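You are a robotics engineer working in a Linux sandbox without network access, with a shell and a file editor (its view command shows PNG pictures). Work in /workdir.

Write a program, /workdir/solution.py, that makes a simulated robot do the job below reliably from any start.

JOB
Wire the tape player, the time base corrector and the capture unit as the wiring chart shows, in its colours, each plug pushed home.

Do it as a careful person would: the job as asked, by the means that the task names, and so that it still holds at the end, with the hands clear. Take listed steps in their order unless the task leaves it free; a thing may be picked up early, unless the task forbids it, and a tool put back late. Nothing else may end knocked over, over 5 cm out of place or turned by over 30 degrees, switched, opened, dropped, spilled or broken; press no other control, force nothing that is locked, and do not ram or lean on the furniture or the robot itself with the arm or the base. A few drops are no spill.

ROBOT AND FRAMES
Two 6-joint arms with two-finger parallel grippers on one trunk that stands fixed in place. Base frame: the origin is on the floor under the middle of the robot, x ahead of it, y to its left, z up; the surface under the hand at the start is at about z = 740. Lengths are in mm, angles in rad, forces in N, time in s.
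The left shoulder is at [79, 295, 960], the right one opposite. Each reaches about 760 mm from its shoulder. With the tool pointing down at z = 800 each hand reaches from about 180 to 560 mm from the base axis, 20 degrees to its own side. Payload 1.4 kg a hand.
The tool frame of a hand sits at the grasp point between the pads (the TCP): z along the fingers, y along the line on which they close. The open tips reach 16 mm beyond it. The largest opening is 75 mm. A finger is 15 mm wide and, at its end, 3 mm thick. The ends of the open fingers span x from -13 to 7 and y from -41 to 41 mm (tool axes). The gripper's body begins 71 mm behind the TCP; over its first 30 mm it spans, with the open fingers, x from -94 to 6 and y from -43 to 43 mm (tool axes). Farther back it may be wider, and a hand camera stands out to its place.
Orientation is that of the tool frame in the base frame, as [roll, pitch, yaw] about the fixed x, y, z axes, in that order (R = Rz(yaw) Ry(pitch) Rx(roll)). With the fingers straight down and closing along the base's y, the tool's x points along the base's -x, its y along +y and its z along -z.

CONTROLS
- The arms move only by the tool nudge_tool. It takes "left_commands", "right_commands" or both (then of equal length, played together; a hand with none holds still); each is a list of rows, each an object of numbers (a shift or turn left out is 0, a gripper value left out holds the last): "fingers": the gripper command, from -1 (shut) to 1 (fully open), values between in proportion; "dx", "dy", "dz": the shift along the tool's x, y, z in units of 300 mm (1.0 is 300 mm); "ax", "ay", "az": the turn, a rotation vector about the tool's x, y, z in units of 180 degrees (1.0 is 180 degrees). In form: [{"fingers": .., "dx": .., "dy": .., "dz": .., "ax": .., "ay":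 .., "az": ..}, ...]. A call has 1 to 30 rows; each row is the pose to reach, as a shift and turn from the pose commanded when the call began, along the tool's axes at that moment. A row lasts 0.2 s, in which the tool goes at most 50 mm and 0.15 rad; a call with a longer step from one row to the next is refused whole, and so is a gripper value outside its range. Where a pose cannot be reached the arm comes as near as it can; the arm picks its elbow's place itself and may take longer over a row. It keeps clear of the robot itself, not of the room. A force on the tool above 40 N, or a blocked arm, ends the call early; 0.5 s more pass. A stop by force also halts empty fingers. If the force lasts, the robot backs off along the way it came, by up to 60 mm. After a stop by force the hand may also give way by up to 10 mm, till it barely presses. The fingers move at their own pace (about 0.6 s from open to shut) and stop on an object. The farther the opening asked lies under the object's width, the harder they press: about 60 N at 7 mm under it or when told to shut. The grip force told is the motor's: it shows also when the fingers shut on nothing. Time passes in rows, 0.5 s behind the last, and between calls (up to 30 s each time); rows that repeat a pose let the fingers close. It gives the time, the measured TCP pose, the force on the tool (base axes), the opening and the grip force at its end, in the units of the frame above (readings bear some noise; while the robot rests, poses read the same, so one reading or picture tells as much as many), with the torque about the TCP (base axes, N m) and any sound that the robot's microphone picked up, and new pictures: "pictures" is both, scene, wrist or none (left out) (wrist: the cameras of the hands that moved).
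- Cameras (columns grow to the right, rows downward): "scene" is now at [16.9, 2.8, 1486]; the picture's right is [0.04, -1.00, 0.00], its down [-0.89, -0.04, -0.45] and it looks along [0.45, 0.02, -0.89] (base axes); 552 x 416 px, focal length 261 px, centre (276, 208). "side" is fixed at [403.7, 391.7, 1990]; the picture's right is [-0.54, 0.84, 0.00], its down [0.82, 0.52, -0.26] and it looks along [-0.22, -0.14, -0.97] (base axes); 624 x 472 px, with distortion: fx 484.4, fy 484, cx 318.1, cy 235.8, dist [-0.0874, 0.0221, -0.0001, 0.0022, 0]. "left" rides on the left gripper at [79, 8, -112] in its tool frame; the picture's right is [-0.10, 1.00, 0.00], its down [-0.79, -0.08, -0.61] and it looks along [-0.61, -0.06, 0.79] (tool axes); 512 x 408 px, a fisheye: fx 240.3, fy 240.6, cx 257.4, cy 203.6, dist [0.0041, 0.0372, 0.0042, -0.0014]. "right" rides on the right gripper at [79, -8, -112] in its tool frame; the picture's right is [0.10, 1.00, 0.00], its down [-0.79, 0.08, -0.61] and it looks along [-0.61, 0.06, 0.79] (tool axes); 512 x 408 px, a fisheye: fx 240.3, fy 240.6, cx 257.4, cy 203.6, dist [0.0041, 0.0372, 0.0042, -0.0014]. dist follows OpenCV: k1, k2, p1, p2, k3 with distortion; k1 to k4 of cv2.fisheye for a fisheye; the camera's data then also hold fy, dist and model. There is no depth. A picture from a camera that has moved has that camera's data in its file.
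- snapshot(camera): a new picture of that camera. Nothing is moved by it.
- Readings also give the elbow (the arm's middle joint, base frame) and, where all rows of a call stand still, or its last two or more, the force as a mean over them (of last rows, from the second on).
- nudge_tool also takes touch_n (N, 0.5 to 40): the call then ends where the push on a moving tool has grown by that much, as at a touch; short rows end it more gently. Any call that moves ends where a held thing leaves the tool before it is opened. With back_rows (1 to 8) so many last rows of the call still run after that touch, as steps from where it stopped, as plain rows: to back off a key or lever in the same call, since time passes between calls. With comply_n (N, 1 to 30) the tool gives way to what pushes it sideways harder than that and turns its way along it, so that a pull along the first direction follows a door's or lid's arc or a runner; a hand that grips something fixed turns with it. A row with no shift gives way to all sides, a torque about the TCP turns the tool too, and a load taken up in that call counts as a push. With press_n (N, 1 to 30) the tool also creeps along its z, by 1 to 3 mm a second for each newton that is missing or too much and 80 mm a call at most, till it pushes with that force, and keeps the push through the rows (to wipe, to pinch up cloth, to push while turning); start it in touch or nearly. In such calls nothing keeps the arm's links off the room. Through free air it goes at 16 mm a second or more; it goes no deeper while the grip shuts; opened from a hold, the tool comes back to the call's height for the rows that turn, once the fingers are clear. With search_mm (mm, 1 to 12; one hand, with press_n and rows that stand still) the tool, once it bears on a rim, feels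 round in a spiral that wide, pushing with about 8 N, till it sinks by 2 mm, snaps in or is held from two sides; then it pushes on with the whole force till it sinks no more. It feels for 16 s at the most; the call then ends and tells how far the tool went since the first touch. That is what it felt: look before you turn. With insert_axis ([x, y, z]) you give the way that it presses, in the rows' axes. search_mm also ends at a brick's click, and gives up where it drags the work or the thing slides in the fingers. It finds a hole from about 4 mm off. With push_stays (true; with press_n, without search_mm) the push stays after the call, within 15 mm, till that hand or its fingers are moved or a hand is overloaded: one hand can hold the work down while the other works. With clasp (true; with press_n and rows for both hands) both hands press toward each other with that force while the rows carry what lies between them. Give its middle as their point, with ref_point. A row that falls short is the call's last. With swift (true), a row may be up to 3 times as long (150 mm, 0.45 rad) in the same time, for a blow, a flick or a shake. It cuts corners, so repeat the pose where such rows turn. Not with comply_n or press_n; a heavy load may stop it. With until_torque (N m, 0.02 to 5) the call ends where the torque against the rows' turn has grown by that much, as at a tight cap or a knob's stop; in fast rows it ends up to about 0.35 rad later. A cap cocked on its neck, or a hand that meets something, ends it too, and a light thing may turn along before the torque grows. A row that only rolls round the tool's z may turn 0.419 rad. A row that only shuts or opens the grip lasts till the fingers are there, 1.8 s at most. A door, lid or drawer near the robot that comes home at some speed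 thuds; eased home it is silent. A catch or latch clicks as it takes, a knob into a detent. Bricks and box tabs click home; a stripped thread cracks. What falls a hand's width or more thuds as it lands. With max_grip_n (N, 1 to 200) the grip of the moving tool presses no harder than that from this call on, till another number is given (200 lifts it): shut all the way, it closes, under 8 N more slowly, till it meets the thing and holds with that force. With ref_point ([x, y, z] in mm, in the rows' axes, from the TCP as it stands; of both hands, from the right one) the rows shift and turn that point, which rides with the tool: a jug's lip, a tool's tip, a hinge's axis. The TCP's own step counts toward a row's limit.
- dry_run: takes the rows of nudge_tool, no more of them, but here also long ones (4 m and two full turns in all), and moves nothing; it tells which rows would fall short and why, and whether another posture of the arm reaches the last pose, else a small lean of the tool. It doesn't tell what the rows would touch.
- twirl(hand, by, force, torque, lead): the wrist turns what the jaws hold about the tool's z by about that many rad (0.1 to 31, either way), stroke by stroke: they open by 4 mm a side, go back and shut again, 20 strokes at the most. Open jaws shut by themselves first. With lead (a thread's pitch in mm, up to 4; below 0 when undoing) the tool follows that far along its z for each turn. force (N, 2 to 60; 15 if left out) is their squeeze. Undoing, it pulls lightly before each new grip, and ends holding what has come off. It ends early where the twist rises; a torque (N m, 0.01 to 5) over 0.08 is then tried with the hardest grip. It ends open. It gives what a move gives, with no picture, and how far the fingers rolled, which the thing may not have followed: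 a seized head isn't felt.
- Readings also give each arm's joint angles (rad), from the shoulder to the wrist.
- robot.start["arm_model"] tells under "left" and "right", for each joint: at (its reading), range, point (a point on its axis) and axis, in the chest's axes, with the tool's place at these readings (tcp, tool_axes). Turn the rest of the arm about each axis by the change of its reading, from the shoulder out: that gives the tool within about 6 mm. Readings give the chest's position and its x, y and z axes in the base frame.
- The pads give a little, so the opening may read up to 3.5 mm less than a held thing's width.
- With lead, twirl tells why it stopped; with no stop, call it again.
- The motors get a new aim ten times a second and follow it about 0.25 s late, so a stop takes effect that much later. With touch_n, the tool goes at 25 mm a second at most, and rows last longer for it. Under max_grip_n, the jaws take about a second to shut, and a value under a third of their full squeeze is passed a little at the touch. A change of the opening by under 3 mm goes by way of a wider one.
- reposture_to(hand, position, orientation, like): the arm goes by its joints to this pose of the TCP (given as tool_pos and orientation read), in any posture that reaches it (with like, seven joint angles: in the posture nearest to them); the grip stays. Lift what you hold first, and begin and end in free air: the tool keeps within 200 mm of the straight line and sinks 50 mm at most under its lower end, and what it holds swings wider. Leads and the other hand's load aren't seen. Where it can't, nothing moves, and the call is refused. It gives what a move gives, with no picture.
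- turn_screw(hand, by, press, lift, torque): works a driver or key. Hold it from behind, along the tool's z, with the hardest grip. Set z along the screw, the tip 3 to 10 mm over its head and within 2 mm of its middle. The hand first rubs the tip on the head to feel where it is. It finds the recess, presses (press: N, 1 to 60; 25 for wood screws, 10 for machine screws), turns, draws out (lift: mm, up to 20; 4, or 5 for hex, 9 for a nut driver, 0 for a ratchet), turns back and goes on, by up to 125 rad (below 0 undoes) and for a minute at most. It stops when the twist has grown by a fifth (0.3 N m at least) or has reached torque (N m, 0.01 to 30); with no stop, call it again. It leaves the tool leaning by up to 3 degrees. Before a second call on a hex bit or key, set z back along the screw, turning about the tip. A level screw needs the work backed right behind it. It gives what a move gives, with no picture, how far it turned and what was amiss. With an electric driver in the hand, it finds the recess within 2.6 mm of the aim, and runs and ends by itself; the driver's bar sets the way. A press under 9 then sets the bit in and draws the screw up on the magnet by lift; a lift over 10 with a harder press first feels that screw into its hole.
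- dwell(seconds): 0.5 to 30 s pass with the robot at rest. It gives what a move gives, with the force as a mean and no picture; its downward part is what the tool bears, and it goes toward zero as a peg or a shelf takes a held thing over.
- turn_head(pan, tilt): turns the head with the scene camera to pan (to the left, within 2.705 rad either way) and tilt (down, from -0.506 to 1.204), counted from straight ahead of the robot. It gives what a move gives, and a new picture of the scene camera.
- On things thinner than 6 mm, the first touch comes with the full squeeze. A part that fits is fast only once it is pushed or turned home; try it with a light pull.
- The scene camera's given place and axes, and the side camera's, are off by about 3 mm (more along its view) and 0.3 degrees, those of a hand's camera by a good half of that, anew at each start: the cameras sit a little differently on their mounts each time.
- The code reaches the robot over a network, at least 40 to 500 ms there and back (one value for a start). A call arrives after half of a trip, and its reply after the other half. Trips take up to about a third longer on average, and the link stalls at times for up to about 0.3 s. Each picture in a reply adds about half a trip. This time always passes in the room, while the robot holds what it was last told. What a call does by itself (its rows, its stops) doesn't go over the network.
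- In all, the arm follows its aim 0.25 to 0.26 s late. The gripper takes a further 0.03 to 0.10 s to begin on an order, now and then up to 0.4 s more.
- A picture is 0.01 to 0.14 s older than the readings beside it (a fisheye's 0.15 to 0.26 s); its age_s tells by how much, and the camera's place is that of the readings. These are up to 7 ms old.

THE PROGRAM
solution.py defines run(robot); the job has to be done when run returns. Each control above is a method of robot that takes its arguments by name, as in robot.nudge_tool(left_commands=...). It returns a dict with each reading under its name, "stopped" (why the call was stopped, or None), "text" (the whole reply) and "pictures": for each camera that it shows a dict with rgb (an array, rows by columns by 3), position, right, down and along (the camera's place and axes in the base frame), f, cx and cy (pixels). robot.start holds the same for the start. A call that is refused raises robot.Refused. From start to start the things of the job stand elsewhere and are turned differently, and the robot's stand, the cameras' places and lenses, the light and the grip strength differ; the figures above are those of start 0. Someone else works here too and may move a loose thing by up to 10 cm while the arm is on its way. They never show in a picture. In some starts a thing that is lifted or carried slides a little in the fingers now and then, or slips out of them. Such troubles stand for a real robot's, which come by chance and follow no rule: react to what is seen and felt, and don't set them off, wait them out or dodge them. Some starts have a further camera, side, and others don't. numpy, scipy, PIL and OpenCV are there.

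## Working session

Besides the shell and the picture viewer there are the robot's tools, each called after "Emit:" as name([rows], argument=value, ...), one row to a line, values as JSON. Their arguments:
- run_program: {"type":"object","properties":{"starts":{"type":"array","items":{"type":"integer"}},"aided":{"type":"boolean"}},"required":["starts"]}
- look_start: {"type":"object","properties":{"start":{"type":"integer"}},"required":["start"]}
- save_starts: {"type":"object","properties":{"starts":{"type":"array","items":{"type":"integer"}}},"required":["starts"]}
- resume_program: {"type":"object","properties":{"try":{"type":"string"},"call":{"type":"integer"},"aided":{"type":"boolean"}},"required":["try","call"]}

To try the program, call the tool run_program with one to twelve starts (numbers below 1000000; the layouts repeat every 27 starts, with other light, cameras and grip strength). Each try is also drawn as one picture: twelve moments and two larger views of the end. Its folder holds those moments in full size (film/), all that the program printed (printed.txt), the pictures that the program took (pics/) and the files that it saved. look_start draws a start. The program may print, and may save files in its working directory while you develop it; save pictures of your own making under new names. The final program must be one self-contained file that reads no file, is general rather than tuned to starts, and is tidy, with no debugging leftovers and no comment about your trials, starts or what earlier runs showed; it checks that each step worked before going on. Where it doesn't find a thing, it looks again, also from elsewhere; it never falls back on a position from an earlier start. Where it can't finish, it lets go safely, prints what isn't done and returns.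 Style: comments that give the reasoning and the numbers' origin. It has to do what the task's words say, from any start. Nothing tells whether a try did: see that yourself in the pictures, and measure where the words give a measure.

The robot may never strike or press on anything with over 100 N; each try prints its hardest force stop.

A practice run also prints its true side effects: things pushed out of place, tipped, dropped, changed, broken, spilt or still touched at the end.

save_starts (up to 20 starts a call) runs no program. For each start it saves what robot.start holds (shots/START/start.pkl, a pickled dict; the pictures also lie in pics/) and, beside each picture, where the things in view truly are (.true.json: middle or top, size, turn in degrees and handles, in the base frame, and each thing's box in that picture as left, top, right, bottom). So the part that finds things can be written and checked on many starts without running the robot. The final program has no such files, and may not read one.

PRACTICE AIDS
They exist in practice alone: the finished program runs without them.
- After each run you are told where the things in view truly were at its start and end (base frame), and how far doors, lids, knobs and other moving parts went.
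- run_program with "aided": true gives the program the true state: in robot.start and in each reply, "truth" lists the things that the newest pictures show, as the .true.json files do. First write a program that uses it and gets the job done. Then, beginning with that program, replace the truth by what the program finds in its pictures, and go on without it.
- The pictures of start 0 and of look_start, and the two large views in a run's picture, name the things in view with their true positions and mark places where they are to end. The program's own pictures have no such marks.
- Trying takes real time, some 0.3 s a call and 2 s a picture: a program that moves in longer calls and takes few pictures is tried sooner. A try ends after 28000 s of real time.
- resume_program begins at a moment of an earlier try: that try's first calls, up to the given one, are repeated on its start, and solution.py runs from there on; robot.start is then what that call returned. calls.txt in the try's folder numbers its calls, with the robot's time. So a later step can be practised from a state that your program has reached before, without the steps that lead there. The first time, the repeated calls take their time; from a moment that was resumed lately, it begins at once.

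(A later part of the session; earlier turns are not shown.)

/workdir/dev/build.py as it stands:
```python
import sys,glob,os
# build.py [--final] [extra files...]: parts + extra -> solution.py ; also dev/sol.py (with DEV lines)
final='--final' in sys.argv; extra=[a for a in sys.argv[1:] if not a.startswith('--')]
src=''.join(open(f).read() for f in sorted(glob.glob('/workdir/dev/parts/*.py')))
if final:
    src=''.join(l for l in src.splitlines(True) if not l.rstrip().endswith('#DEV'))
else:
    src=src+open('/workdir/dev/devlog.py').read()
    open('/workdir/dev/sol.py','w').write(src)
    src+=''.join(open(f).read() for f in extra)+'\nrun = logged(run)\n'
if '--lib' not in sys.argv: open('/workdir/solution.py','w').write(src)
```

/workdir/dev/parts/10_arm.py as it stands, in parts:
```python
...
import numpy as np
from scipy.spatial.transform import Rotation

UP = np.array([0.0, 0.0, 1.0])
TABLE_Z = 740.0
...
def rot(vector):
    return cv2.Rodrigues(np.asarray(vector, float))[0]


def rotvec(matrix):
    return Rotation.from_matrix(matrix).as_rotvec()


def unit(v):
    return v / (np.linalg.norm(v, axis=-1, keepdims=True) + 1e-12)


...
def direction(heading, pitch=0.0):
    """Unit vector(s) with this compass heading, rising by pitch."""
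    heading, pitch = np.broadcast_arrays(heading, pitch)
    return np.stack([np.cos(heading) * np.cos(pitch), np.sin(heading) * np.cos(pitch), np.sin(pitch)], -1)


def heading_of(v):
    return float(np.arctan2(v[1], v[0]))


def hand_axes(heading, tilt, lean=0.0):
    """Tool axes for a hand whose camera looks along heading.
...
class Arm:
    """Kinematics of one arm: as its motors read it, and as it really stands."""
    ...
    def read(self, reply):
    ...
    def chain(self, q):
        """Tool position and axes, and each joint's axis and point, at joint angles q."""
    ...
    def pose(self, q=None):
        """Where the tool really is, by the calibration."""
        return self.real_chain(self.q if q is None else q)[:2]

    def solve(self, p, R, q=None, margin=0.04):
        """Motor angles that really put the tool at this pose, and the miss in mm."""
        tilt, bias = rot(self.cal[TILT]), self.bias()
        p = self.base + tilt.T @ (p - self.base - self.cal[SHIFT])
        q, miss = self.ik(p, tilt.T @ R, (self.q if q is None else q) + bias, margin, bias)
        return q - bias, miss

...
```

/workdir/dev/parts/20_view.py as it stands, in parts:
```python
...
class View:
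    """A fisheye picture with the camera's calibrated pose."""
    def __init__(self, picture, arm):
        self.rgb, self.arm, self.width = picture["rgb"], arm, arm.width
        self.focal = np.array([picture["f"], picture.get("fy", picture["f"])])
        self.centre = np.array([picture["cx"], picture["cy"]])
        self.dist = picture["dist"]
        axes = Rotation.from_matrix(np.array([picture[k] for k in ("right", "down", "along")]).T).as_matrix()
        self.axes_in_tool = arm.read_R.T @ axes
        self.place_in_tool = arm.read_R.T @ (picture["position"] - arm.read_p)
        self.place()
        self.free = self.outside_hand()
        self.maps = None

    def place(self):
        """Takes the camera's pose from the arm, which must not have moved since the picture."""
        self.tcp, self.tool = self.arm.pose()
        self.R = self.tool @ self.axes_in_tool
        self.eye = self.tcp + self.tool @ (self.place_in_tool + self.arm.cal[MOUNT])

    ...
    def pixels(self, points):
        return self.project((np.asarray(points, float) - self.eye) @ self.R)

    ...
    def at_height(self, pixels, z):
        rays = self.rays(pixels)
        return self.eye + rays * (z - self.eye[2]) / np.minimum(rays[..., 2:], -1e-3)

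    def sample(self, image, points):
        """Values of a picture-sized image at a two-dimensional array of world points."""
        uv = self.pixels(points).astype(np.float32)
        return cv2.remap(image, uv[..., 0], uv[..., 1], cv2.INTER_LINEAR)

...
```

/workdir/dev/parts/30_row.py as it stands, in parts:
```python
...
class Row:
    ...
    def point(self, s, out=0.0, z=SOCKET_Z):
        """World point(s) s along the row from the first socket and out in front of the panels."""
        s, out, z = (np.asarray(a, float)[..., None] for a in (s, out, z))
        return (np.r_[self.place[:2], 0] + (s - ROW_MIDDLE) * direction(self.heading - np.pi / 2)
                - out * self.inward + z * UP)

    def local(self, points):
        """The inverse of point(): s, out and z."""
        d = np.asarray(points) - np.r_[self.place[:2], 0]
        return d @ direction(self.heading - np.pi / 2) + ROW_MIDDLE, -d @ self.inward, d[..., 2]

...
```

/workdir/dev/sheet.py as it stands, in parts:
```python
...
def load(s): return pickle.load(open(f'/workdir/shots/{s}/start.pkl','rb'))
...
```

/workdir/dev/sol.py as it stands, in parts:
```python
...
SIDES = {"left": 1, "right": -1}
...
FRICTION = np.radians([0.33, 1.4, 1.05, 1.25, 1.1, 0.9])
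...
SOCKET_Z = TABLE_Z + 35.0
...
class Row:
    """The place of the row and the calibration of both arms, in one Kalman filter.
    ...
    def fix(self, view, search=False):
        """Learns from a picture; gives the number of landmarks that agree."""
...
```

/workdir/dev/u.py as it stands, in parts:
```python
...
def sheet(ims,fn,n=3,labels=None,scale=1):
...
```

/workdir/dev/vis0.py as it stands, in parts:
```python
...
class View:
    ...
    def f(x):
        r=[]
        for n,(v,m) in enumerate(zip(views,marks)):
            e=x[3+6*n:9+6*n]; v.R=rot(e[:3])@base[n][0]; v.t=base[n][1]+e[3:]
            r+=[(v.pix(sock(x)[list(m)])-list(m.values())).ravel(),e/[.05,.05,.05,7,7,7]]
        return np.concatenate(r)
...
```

View /workdir/dev/v/a.png

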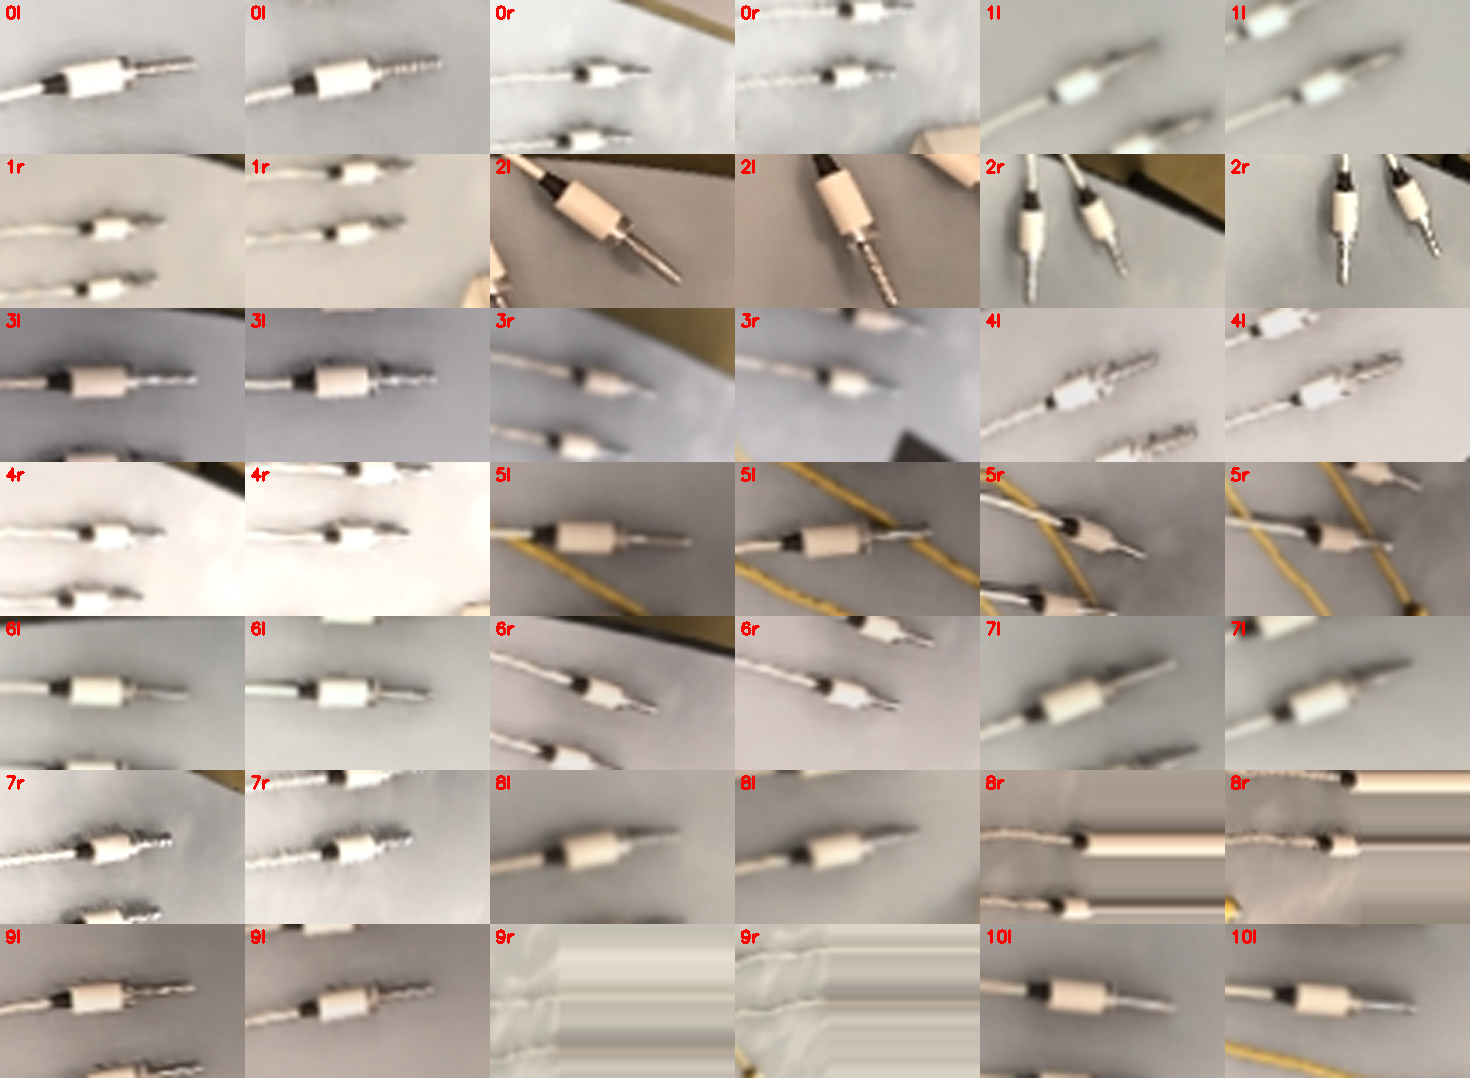

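```bash
cd /workdir/dev; cat > parts/40_plug.py <<'E'


# ---------------------------------------------------------------- plugs

# Measured in close pictures, in mm along a plug from the joint of boot and body.
BODY_RADIUS, BODY_END, COLLAR_END, BOOT_END = 7.0, 24.0, 29.0, -10.0
PINS = {"white": (29.0, 3.2), "red": (29.0, 3.2), "yellow": (9.0, 2.2)}  # length and radius
LYING_Z = TABLE_Z + BODY_RADIUS
# Colours relative to the grey table's.
PLUG_RGB = {"white": (1.4, 1.38, 1.33), "red": (1.1, 0.42, 0.36), "yellow": (1.3, 1.08, 0.45)}
BOOT_RGB, METAL_RGB = (0.3, 0.3, 0.3), (0.8, 0.78, 0.75)


class Plug:
    """A plug's colour, the place of its joint, and its axis toward the pin."""

    def __init__(self, colour, joint, axis, score=0.0):
        self.colour, self.joint, self.axis, self.score = colour, np.array(joint, float), unit(np.array(axis)), score
        self.length = COLLAR_END + PINS[colour][0]

    def at(self, along):
        return self.joint + np.multiply.outer(along, self.axis)

    @property
    def middle(self):
        return self.at(BODY_END / 2)

    @property
    def heading(self):
        return heading_of(self.axis)

    def moved(self, shift, turn):
        """A copy shifted, and turned about its body's middle."""
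        axis = rot(turn) @ self.axis
        return Plug(self.colour, self.middle + shift - axis * BODY_END / 2, axis, self.score)

    def parts(self):
        """Cylinders from the cable's end to the tip: material, from, to, radius."""
        return [(0, BOOT_END, -5, 3.1), (0, -5, 0, 3.9), (1, 0, BODY_END, BODY_RADIUS),
                (2, BODY_END, COLLAR_END, 6.6), (3, COLLAR_END, self.length - 1, PINS[self.colour][1])]

    def cover(self, eye, rays, blur):
        """For each ray, how much it shows of boot, body, collar and pin, and its offset from the axis."""
        cos = rays @ self.axis
        sin = np.sqrt(np.maximum(1 - cos ** 2, 1e-4))
        start = eye - self.joint
        across = rays @ np.cross(start, self.axis) / sin
        reach = (cos * (start @ self.axis) - rays @ start) / sin ** 2
        along = start @ self.axis + reach * cos
        soft = 0.6 * blur * np.clip(reach, 50, 900)
        shown = np.zeros((4, len(rays)))
        for material, a, b, radius in self.parts()[::1 if start @ self.axis > 0 else -1]:  # far to near
            # A slanting ray runs some way along the axis while it is inside the cylinder.
            run = np.sqrt(np.maximum(radius ** 2 - across ** 2, 0)) * np.abs(cos) / sin
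            inside = (expit((radius - np.abs(across)) / soft) * expit((along + run - a) * sin / soft)
                      * expit((b - along + run) * sin / soft))
            shown *= 1 - inside
            shown[material] += inside
        return shown, across

    def __repr__(self):  #DEV
        return f"<{self.colour} {self.joint.round(1)} h{np.degrees(self.heading):.1f} p{np.degrees(np.arcsin(self.axis[2])):.1f} s{self.score:.2f}>"  #DEV


def plug_template(colour):
    """Sample points (along, across, toward the camera) and the colours expected there."""
    body, table = PLUG_RGB[colour], (0.95, 0.95, 0.95)
    groups = [((-7, -5.5, -4, -2.5), (-1.5, -0.5, 0.5, 1.5), 3, BOOT_RGB),
              ((3, 7, 12, 17, 21), (-4, -1.5, 1.5, 4), 6, body),
              ((-17, -15, -13), (0,), 2, np.add(body, table) / 2),
              ((26, 28, 31, 34), (-1, 1), 3, METAL_RGB),
              ((-8, -5), (-9, 9), 0, table),
              ((3, 9, 15, 21, 27), (-10.5, 10.5), 0, table),
              ((34, 38), (-6.5, 6.5), 0, table)]
    points = [(a, w, lift) for along, across, lift, _ in groups for a in along for w in across]
    colours = [rgb for along, across, _, rgb in groups for _ in range(len(along) * len(across))]
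    return np.array(points, float), np.array(colours)


def template_scores(view, joints, axes):
    """How well each colour of plug fits at each pose: correlation of the sampled colours, by colour."""
    points, _ = plug_template("red")
    across = unit(np.cross(axes, view.eye - joints))
    world = joints[:, None] + points @ np.stack([axes, across, np.cross(across, axes)], 1)
    samples = np.concatenate([view.sample(view.smooth, part) for part in np.array_split(world, len(world) // 9999 + 1)])
    free = samples[..., 3]
    table = np.median(samples[:, points[:, 2] == 0, :3], axis=1, keepdims=True) + 5
    seen = samples[..., :3] / table

    def features(rgb):
        # Brightness is soft-clipped, so that one very dark or bright sample cannot carry the score.
        grey = rgb.mean(-1, keepdims=True)
        light = np.tanh(2 * (grey - 1))
        return np.concatenate([0.6 * (light - light.mean(-2, keepdims=True)), rgb - grey], -1).reshape(*rgb.shape[:-2], -1)

    seen, scores = features(seen), {}
    size = np.linalg.norm(seen, axis=1)
    for colour in PLUG_RGB:
        wanted = features(plug_template(colour)[1])
        # Faint patterns count less; so does a plug that the fingers hide.
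        scores[colour] = seen @ unit(wanted) / np.hypot(size, 0.15 * np.linalg.norm(wanted)) * (free.mean(1) > 0.8)
    return scores


def find_plugs(view, where, height=LYING_Z):
    """Plugs that lie at this height, best first. where(points) tells the places that count."""
    grey = view.smooth[..., :3].mean(2)
    found = []
    for size in (1.0, 2.5):  # a boot is 5 to 15 pixels wide
        spot = cv2.GaussianBlur(grey, (0, 0), size) / (cv2.GaussianBlur(grey, (0, 0), 3 * size) + 5)
        dark = (spot < 0.88) & (spot == cv2.erode(spot, np.ones((5, 5)))) & (view.free > 0)
        found.append(np.argwhere(dark)[:, ::-1])
    boots = view.at_height(np.concatenate(found), height + 2) - 2 * UP
    boots = boots[where(boots) & (np.linalg.norm(boots - view.eye, axis=1) < 520)]
    if not len(boots):
        return []
    headings = direction(np.radians(np.arange(0, 360, 10)))
    axes = np.tile(headings, (len(boots), 1))
    joints = np.repeat(boots, len(headings), 0) + 4.5 * axes
    rough = [Plug(colour, joints[i], axes[i], scores[i]) for colour, scores in template_scores(view, joints, axes).items()
             for i in np.nonzero(scores > 0.42)[0]]
    steps = np.array(np.meshgrid([-2.5, -1.2, 0, 1.2, 2.5], [-2, -1, 0, 1, 2], [-0.1, -0.05, 0, 0.05, 0.1])).reshape(3, -1)
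    plugs = []
    for plug in distinct(rough, 6)[:30]:
        axes = direction(plug.heading + steps[2])
        joints = plug.middle + (steps[0, :, None] - BODY_END / 2) * axes + steps[1, :, None] * np.cross(UP, axes)
        plugs += [Plug(colour, joints[scores.argmax()], axes[scores.argmax()], scores.max())
                  for colour, scores in template_scores(view, joints, axes).items()]
    return [plug for plug in distinct(plugs, 12) if plug.score > 0.55]


def distinct(plugs, gap):
    """The best of each group of plugs that claim the same place."""
    kept = []
    for plug in sorted(plugs, key=lambda p: -p.score):
        if all(min(np.linalg.norm(plug.middle - other.middle), np.linalg.norm(plug.at(-5) - other.at(-5)) + 3) > gap
               for other in kept):
            kept.append(plug)
    return kept
E
sed -i 's/^from scipy.spatial.transform import Rotation$/from scipy.spatial.transform import Rotation\nfrom scipy.special import expit/' parts/10_arm.py
python3 - <<'E'
import re
s=open('parts/20_view.py').read()
s=s.replace("        self.maps = None\n","        self.smooth = np.dstack([cv2.GaussianBlur(self.rgb.astype(np.float32), (0, 0), 0.6), self.free])\n")
open('parts/20_view.py','w').write(s)
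E
python3 build.py --lib
cat > t2.py <<'E'
from u import *
import sol,time
# detection on the start pictures (uncalibrated camera pose)
TP=[];FP=[];FN=[];fpi=[];fni=[];T0=time.time()
for st in range(27):
    S=pickle.load(open(f'../shots/{st}/start.pkl','rb'))
    for h in ('left','right'):
        a=sol.Arm(S,h); v=sol.View(S['pictures'][h],a)
        T=[t for t in json.load(open(f'../shots/{st}/pics/000_{h}.true.json'))['things'] if 'plug' in t['name']]
        P=sol.find_plugs(v,lambda p:(p[:,0]>150)&(p[:,0]<600)&(abs(p[:,1])<560))
        used=set()
        for p in P:
            u=v.pixels(p.at((p.length-10)/2))
            m=[i for i,t in enumerate(T) if t['name'].startswith(p.colour) and np.hypot(u[0]-(t['box'][0]+t['box'][2])/2,u[1]-(t['box'][1]+t['box'][3])/2)<6]
            if m: used.add(m[0]); TP.append((p.colour,p.score,np.linalg.norm(p.joint-v.eye)))
            else: FP.append((p.colour,p.score)); fpi.append((p.score,cv2.getRectSubPix(v.rgb,(70,44),tuple(u)),f'{st}{h[0]} {p.colour[0]} {p.score:.2f}'))
        for i,t in enumerate(T):
            c=((t['box'][0]+t['box'][2])/2,(t['box'][1]+t['box'][3])/2)
            if i not in used and 10<c[1]<400 and 15<c[0]<497 and v.free[int(c[1]),int(c[0])] and np.linalg.norm(t['centre']-v.eye)<480:
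                fni.append((cv2.getRectSubPix(v.rgb,(70,44),c),f'{st}{h[0]} {t["name"][0]} {np.linalg.norm(t["centre"]-v.eye):.0f}'))
print(time.time()-T0)
for c in sol.PLUG_RGB: print(c,len([1 for t in TP if t[0]==c]),np.percentile([t[1] for t in TP if t[0]==c],[0,5,25,50,90]),'FP',np.sort([f[1] for f in FP if f[0]==c])[::-1][:12])
print(len(fni),len(fpi)); fpi.sort(key=lambda f:-f[0])
L=fni[:18]+[f[1:] for f in fpi[:24]]
sheet([l[0] for l in L],'a.png',6,[l[1] for l in L],3.5)
E
python3 t2.py
```

```text
Traceback (most recent call last):
  File "/workdir/dev/t2.py", line 14, in <module>
    m=[i for i,t in enumerate(T) if t['name'].startswith(p.colour) and np.hypot(u[0]-(t['box'][0]+t['box'][2])/2,u[1]-(t['box'][1]+t['box'][3])/2)<6]
                                                                                      ~^^^^^^^
KeyError: 'box'
```

View /workdir/dev/v/a.png

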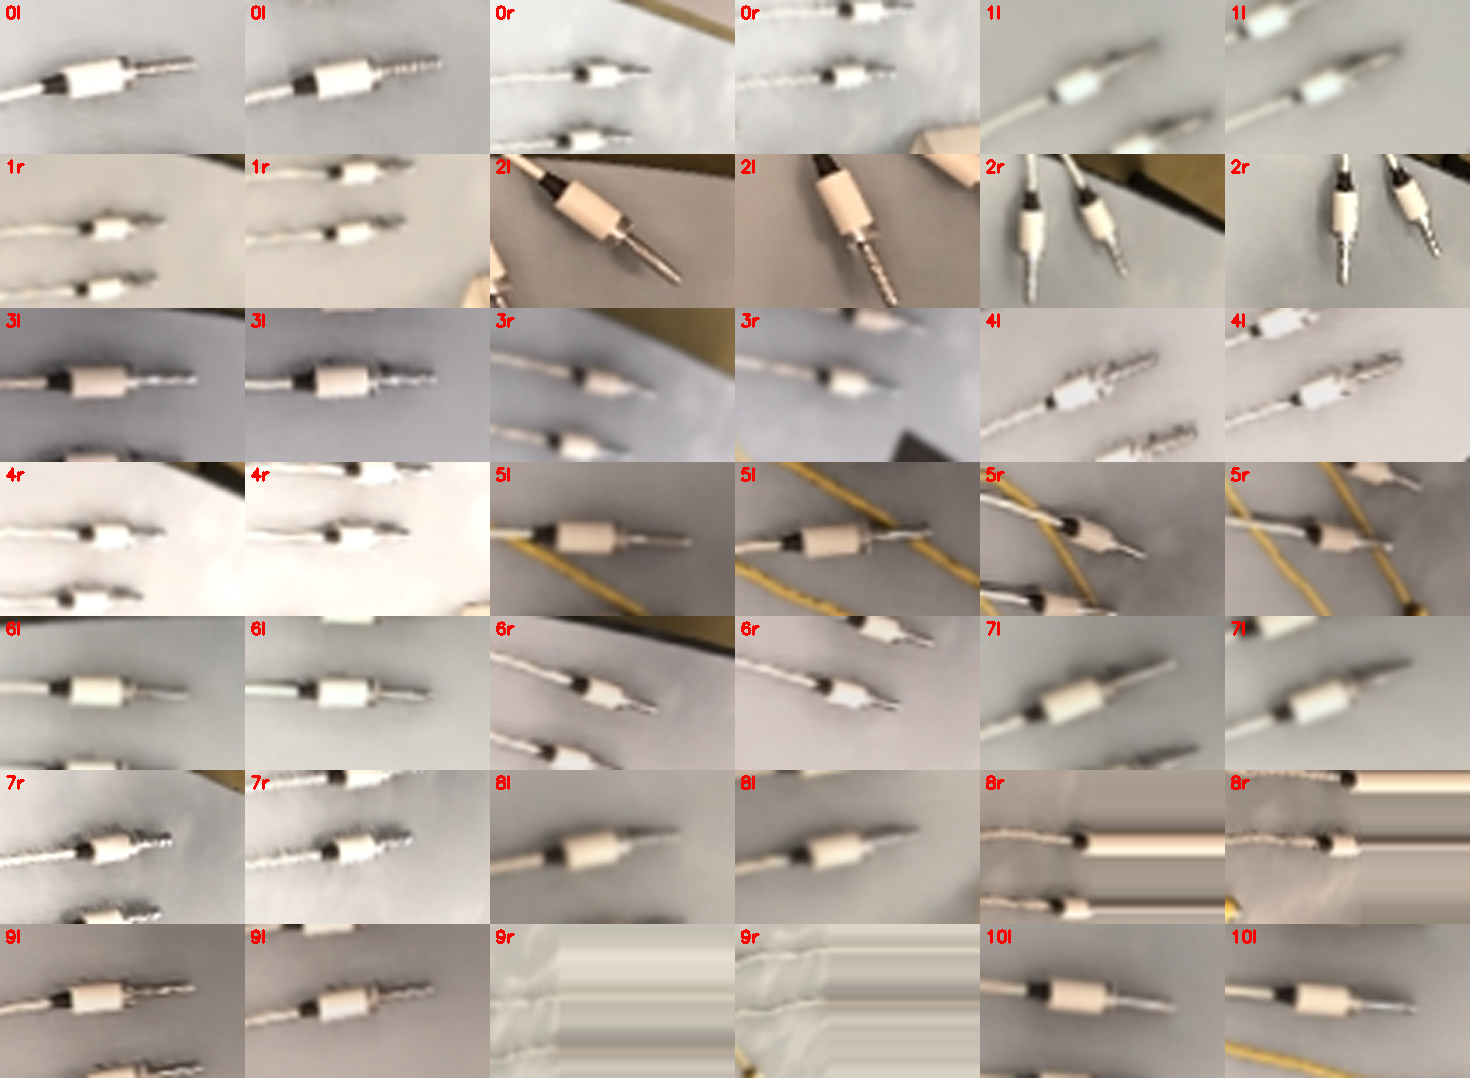

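```bash
cd /workdir/dev; sed -i "s/if 'plug' in t\['name'\]\]/if 'plug' in t['name'] and 'box' in t]/" t2.py; python3 t2.py
```

```text
288.64968848228455
white 67 [0.78 0.82 0.87 0.9  0.93] FP [0.88 0.87 0.86 0.86 0.85 0.85 0.85 0.85 0.85 0.84 0.84 0.84]
red 46 [0.85 0.87 0.89 0.91 0.93] FP [0.87 0.86 0.81 0.79 0.74 0.73 0.71 0.7  0.7  0.69 0.69 0.69]
yellow 113 [0.73 0.78 0.83 0.86 0.91] FP [0.8  0.79 0.79 0.79 0.78 0.78 0.78 0.78 0.78 0.78 0.78 0.78]
13 868
```

View /workdir/dev/v/a.png

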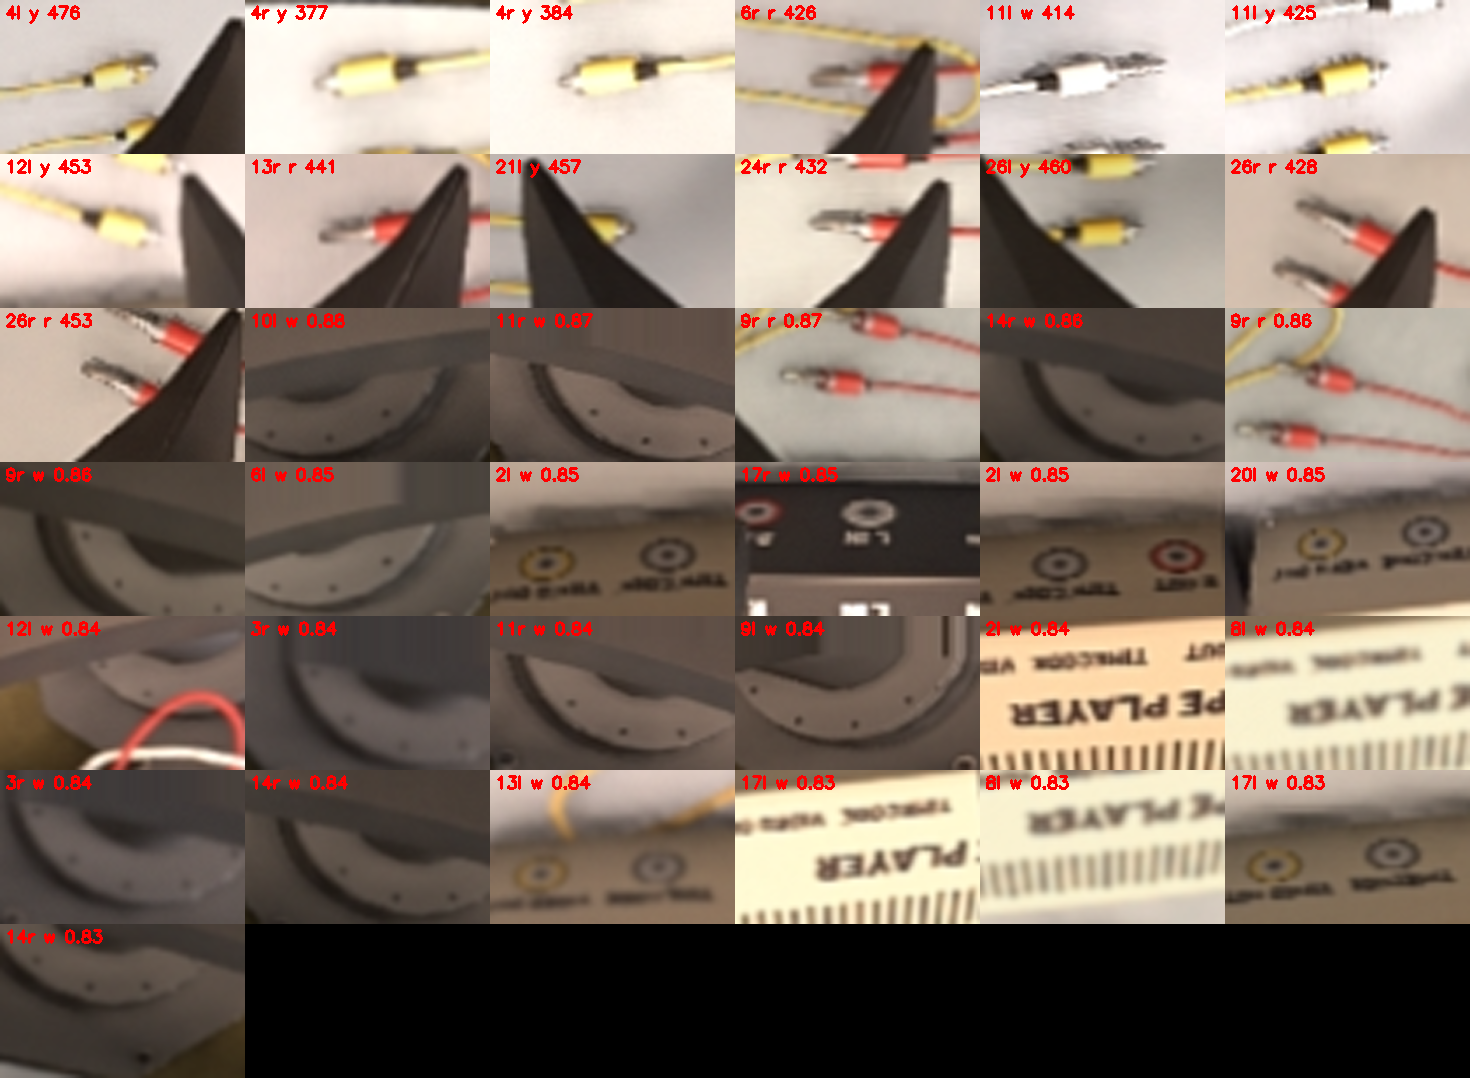

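```bash
cd /workdir/dev; cat >> parts/40_plug.py <<'E'


def fit_plug(views, plug, free_shifts, free_turns):
    """Refines a plug by rendering it into the pictures and comparing.

    free_shifts and free_turns are the ways it may move, each as long as its
    expected error. The colours of the parts and of the ground are fitted too.
    """
    shifts, turns = np.reshape(free_shifts, (-1, 3)), np.reshape(free_turns, (-1, 3))

    def posed(x):
        return plug.moved(x[:len(shifts)] @ shifts, x[len(shifts):] @ turns)

    def misses(x, patches, blur):
        trial, out = posed(x), [x]
        for view, rays, rgb, ground, weight in patches:
            shown, across = trial.cover(view.eye, rays, blur / view.focal[0])
            side = np.clip(across / BODY_RADIUS, -1, 1)
            basis = np.vstack([shown, shown[1] * side, shown[1] * side ** 2, (1 - shown.sum(0)) * ground]).T * weight
            colours = np.linalg.solve(basis.T @ basis + 1e-3 * np.eye(basis.shape[1]), basis.T @ (rgb * weight))
            out.append((basis @ colours - rgb * weight).ravel() / 0.25)
        return np.concatenate(out)

    x = np.zeros(len(shifts) + len(turns))
    for blur, margin in ((2.0, 5), (1.0, 3), (0.8, 3)):
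        patches = [patch for patch in (view.patch(posed(x), margin) for view in views) if patch]
        for _ in range(4):
            miss = misses(x, patches, blur)
            jac = np.stack([misses(x + 0.01 * e, patches, blur) - miss for e in np.eye(len(x))], 1) / 0.01
            x = x - np.linalg.solve(jac.T @ jac, jac.T @ miss)
    return posed(x)
E
cat >> parts/20_view.py <<'E'

    def patch(self, plug, margin):
        """The pixels on a plug and within margin (mm) of it: rays, colours, ground model, weights."""
        mask = np.zeros(self.rgb.shape[:2], np.uint8)
        ring = np.linspace(0, 2 * np.pi, 12, endpoint=False)[:, None]
        side = unit(np.cross(plug.axis, UP))
        ring = np.cos(ring) * side + np.sin(ring) * np.cross(plug.axis, side)
        for _, a, b, radius in plug.parts():
            ends = plug.at(np.array([max(a - margin, BOOT_END), b + margin]))
            outline = self.pixels((ends[:, None] + ring * (radius + margin)).reshape(-1, 3))
            cv2.fillConvexPoly(mask, cv2.convexHull(outline.round().astype(np.int32)), 1)
        rows, cols = np.nonzero(mask * self.free)
        if len(rows) < 60:
            return None
        pixels = np.c_[cols, rows]
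        rgb = self.rgb[rows, cols].astype(float)
        rgb /= np.median(rgb) + 10
        rgb -= 0.6 * rgb.mean(1, keepdims=True)  # shadows change the brightness more than the hue
        ground = np.c_[np.ones(len(rows)), (pixels - pixels.mean(0)) / 50].T
        return self, self.rays(pixels), rgb, ground, np.ones((len(rows), 1))
E
cat > parts/50_rig.py <<'E'


# ---------------------------------------------------------------- moving and looking

ROW_STEP, ROW_TURN = 30.0, 0.10  # per row; friction take-up is added, and the limits are 50 mm and 0.15 rad


class Rig:
    """The robot with both arms calibrated against the row of units."""

    def __init__(self, robot):
        self.robot = robot
        self.arms = {side: Arm(robot.start, side) for side in SIDES}
        self.row = Row(self.arms.values())

    def send(self, arm, aims, fingers=None, **options):
        """Plays joint-angle commands as rows, and keeps track of where the command stands."""
        p0, R0 = arm.chain(arm.aim)[:2]
        rows = []
        for aim in aims:
            p, R = arm.chain(aim)[:2]
            values = np.r_[R0.T @ (p - p0) / 300, rotvec(R0.T @ R) / np.pi]
            rows.append(dict(zip(("dx", "dy", "dz", "ax", "ay", "az"), values.tolist())))
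        if fingers is not None:
            rows[0]["fingers"] = float(np.clip(fingers / 37.5 - 1, -1, 1))
        reply = self.robot.nudge_tool(**{arm.side + "_commands": rows}, **options)
        before = arm.q
        for each in self.arms.values():
            each.read(reply)
        # A joint that moved trails its command by its friction; one that stuck is somewhere within it.
        slack = (arm.q if reply["stopped"] else aims[-1]) - arm.q
        moved = (np.abs(arm.q - before) > 0.001) & (np.abs(slack) > 0.4 * FRICTION)
        arm.sense = np.where(moved, np.sign(slack), arm.sense)
        arm.aim = arm.q + np.where(moved, FRICTION * arm.sense, np.clip(slack, -FRICTION, FRICTION))
        note("send", arm.side, len(aims), "slack", np.degrees(slack), "F", arm.force, "w", arm.width, reply["stopped"])  #DEV
        return reply

    def aims_along(self, arm, path):
        """Commands that lead the joints along a path of angles in spite of their friction."""
        aims, slack, last = [arm.aim], arm.aim - arm.q, arm.q
        for q in path:
            way = np.sign(q - last) * (np.abs(q - last) > 0.0003)
            # A joint that turns round must first cross its dead band. Stay a little short: it is known to a fifth.
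            taken_up = np.where(way * slack < 0.8 * FRICTION * np.abs(way), 0.8 * FRICTION * way, slack)
            for goal in ([last + taken_up] if np.abs(taken_up - slack).max() > 0.004 else []) + [q + taken_up]:
                (p0, R0), (p1, R1) = arm.chain(aims[-1])[:2], arm.chain(goal)[:2]
                count = int(max(np.linalg.norm(p1 - p0) / 45, np.linalg.norm(rotvec(R0.T @ R1)) / 0.135)) + 1
                aims += list(np.linspace(aims[-1], goal, count + 1)[1:])
            slack, last = taken_up, q
        return aims[1:]

    def path_to(self, arm, poses, step=ROW_STEP):
        """Joint angles along straight lines through the poses, and the worst miss."""
        (p0, R0), q, path, worst = arm.pose(), arm.q, [], 0.0
        for p1, R1 in poses:
            turn = rotvec(R1 @ R0.T)
            count = int(max(np.linalg.norm(p1 - p0) / step, np.linalg.norm(turn) / ROW_TURN)) + 1
            for t in np.arange(1, count + 1) / count:
                q, miss = arm.solve(p0 + t * (p1 - p0), rot(t * turn) @ R0, q)
                path.append(q)
                worst = max(worst, miss)
            p0, R0 = p1, R1
        return path, worst

    def follow(self, arm, path, fingers=None, **options):
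        """Moves along a path of joint angles; gives the last reply."""
        while True:
            aims = self.aims_along(arm, path[:14])
            count = 14
            while len(aims) > 30:
                count -= 2
                aims = self.aims_along(arm, path[:count])
            reply, path = self.send(arm, aims, fingers, **options), path[count:]
            if reply["stopped"] or not path:
                return reply

    def move(self, arm, *poses, fingers=None, within=None, step=ROW_STEP, **options):
        """Moves through poses (position, axes); with within (mm), corrects until it is that near."""
        reply = self.follow(arm, self.path_to(arm, poses, step)[0], fingers, **options)
        p, R = poses[-1]
        for _ in range(5 if within else 0):
            at, axes = arm.pose()
            note("  off", at - p, np.degrees(rotvec(axes @ R.T)))  #DEV
            if reply["stopped"] or max(np.linalg.norm(at - p), 60 * np.linalg.norm(rotvec(axes @ R.T))) < within:
                break
            reply = self.follow(arm, [arm.solve(p, R)[0]])
        return reply

    def grip(self, arm, opening, **options):
        """Sets the fingers (mm) and waits for them."""
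        return self.send(arm, [arm.aim] * 3, opening, **options)

    def look(self, arm, search=False):
        """A picture from the hand at rest; whatever it shows of the row improves the calibration."""
        view = View(self.robot.snapshot(camera=arm.side)["pictures"][arm.side], arm)
        view.marks = self.row.fix(view, search)
        note("look", arm.side, view.marks, "tcp", view.tcp, view=view)  #DEV
        return view
E
cat > devlog.py <<'E'


import pickle as _pickle, traceback as _tb, copy as _copy
_LOG = dict(calls=[], views=[], notes=[], pic=0)
np.set_printoptions(suppress=True, linewidth=200, precision=2)
def note(*a, view=None):
    t = [c for c in _LOG['calls'] if 'time_s' in c[2]]
    s = f"[{len(_LOG['calls'])} {t[-1][2]['time_s'] if t else 0:.0f}s] " + ' '.join(f'{x:.2f}' if isinstance(x, float) else str(x) for x in a)
    if view is not None:
        s += f" V{len(_LOG['views'])}"; view.n = len(_LOG['views']); view.call = len(_LOG['calls'])
        _LOG['views'].append({k: _copy.deepcopy(v) for k, v in view.__dict__.items() if k not in ('arm', 'smooth', 'free')} | dict(side=view.arm.side))
    _LOG['notes'].append(s)
class _Rob:
    def __init__(s, r): s._r = r; s.start = r.start; s.Refused = r.Refused
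    def __getattr__(s, name):
        def f(**k):
            r = getattr(s._r, name)(**k)
            _LOG['calls'].append((name, k, {a: b for a, b in dict(r).items() if a != 'pictures'}))
            for l in r.get('text', '').splitlines():
                if not l.startswith(('time_s', 'left_', 'right_', 'chest', 'head pan', 'left joints', 'right joints', 'truth')) and name != 'snapshot': note('   TEXT', l[:300])
            return r
        return f
def logged(run):
    def wrapped(robot):
        try: run(_Rob(robot))
        except BaseException:
            note(_tb.format_exc()); print(_tb.format_exc()[-600:])
        finally:
            _LOG['start'] = {a: b for a, b in dict(robot.start).items() if a != 'pictures'}
            open('notes.txt', 'w').write('\n'.join(_LOG['notes']) + '\n'); _pickle.dump(_LOG, open('log.pkl', 'wb'))
    return wrapped
E
cat > x1.py <<'E'
def run(robot):
    rig=Rig(robot); row=rig.row; D=np.radians
    L,R=rig.arms['left'],rig.arms['right']
    for a in (L,R): rig.move(a,(np.array([300,a.sign*300,990.]),hand_axes(0,0)))
    for a in (R,L):
        rig.move(a,(np.array([340,a.sign*120,910.]),hand_axes(0,D(33)))); rig.look(a,True)
        if a is R: rig.move(a,(np.array([300,a.sign*330,990.]),hand_axes(0,0)))
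    a=L
    rig.move(a,(row.point(100,80,800),hand_axes(row.heading,D(35))),within=0.5); rig.look(a)
    rig.move(a,(row.point(80,150,900),hand_axes(row.heading,D(0))),within=0.5); v=rig.look(a)
    where=lambda p:(p[:,0]>170)&(row.local(p)[1]>15)&(abs(p[:,1])<500)
    P=find_plugs(v,where); note(P)
    p=max([q for q in P if q.colour=='yellow' and q.score>0.7],key=lambda q:q.joint[0])
    flat=lambda p,V:fit_plug(V,p,[[2,0,0],[0,2,0]],[[0,0,.1]])
    p=flat(p,[v]); note(p)
    V=[v]
    for tilt,up,back in ((5,70,0),(35,70,-30),(35,40,0)):
        rig.move(a,(p.at(5-back)+UP*up,hand_axes(p.heading,D(tilt))),fingers=28,within=1); v=rig.look(a); V.append(v)
        Q=find_plugs(v,lambda x:np.linalg.norm(x-p.joint,axis=1)<40); note(Q)
        p=flat(min(Q,key=lambda q:np.linalg.norm(q.joint-p.joint)),[v]); note(p)
    note('3d',fit_plug(V[1:],p,np.eye(3)*3,np.eye(3)*.1))
    Rg=hand_axes(p.heading,D(35))
    rig.move(a,(p.at(4)+UP*24,Rg),within=0.7)
    for dz in (16,14,12,10,8,6):
        rig.move(a,(p.at(4)+UP*dz,Rg)); note('z',dz,a.pose()[0])
    rig.look(a)
    rig.grip(a,0); rig.look(a)
    rig.move(a,(a.pose()[0]+UP*40,Rg)); rig.look(a)
    rig.move(a,(row.point(161.5,90,800),hand_axes(row.heading,D(35))),within=0.5); rig.look(a)
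    for k in range(2):
        rig.move(a,(row.point(161.5,50,SOCKET_Z+10),hand_axes(row.heading,D(35))),within=0.3); rig.look(a)
E
python3 build.py x1.py
```

```text
(no output)
```

Emit:
run_program(starts=[0], aided=true)

```text
start 0: the program ran to its end; ended at 120 s after 80 calls; force stops 0; side effects: dub lead yellow b is still touched; picture: runs/006_start0/film.png
truly, at the start (base frame, mm): white lead middle [275.0, 184.0, 744.0]; white plug middle [213.0, 368.0, 747.0], turned 13.0 degrees; white plug middle [255.0, 374.0, 747.0], turned 14.0 degrees; red lead middle [344.0, 38.0, 743.0]; red plug middle [286.0, -145.0, 747.0], turned -12.0 degrees; red plug middle [327.0, -155.0, 747.0], turned 162.0 degrees; yellow lead middle [315.0, 137.0, 743.0]; yellow plug middle [303.0, 267.0, 747.0], turned -2.0 degrees; yellow plug middle [340.0, 249.0, 747.0], turned -166.0 degrees; yellow lead middle [296.0, -243.0, 743.0]; yellow plug middle [312.0, -365.0, 747.0], turned 28.0 degrees; yellow plug middle [352.0, -353.0, 747.0], turned -171.0 degrees
truly, at the end (base frame, mm): white lead middle [273.0, 183.0, 744.0]; white plug middle [213.0, 368.0, 747.0], turned 13.0 degrees; white plug middle [255.0, 374.0, 747.0], turned 14.0 degrees; red lead middle [343.0, 38.0, 743.0]; red plug middle [286.0, -145.0, 747.0], turned -11.0 degrees; red plug middle [327.0, -155.0, 747.0], turned 163.0 degrees; yellow lead middle [308.0, 118.0, 749.0]; yellow plug middle [303.0, 254.0, 747.0], turned 54.0 degrees; yellow plug middle [393.0, 157.0, 776.0], turned 82.0 degrees; yellow lead middle [296.0, -243.0, 743.0]; yellow plug middle [312.0, -365.0, 747.0], turned 28.0 degrees; yellow plug middle [352.0, -353.0, 747.0], turned -171.0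 degrees; yellow t-shirt middle [822.0, 187.0, 772.0], its own corners (two of the hem, then the upper outer ends) [[846.0, 214.0, 741.0], [836.0, 155.0, 741.0], [851.0, 95.0, 741.0], [777.0, 233.0, 741.0]], the middle of its top edge [810.0, 170.0, 798.0], 20% lying open
```

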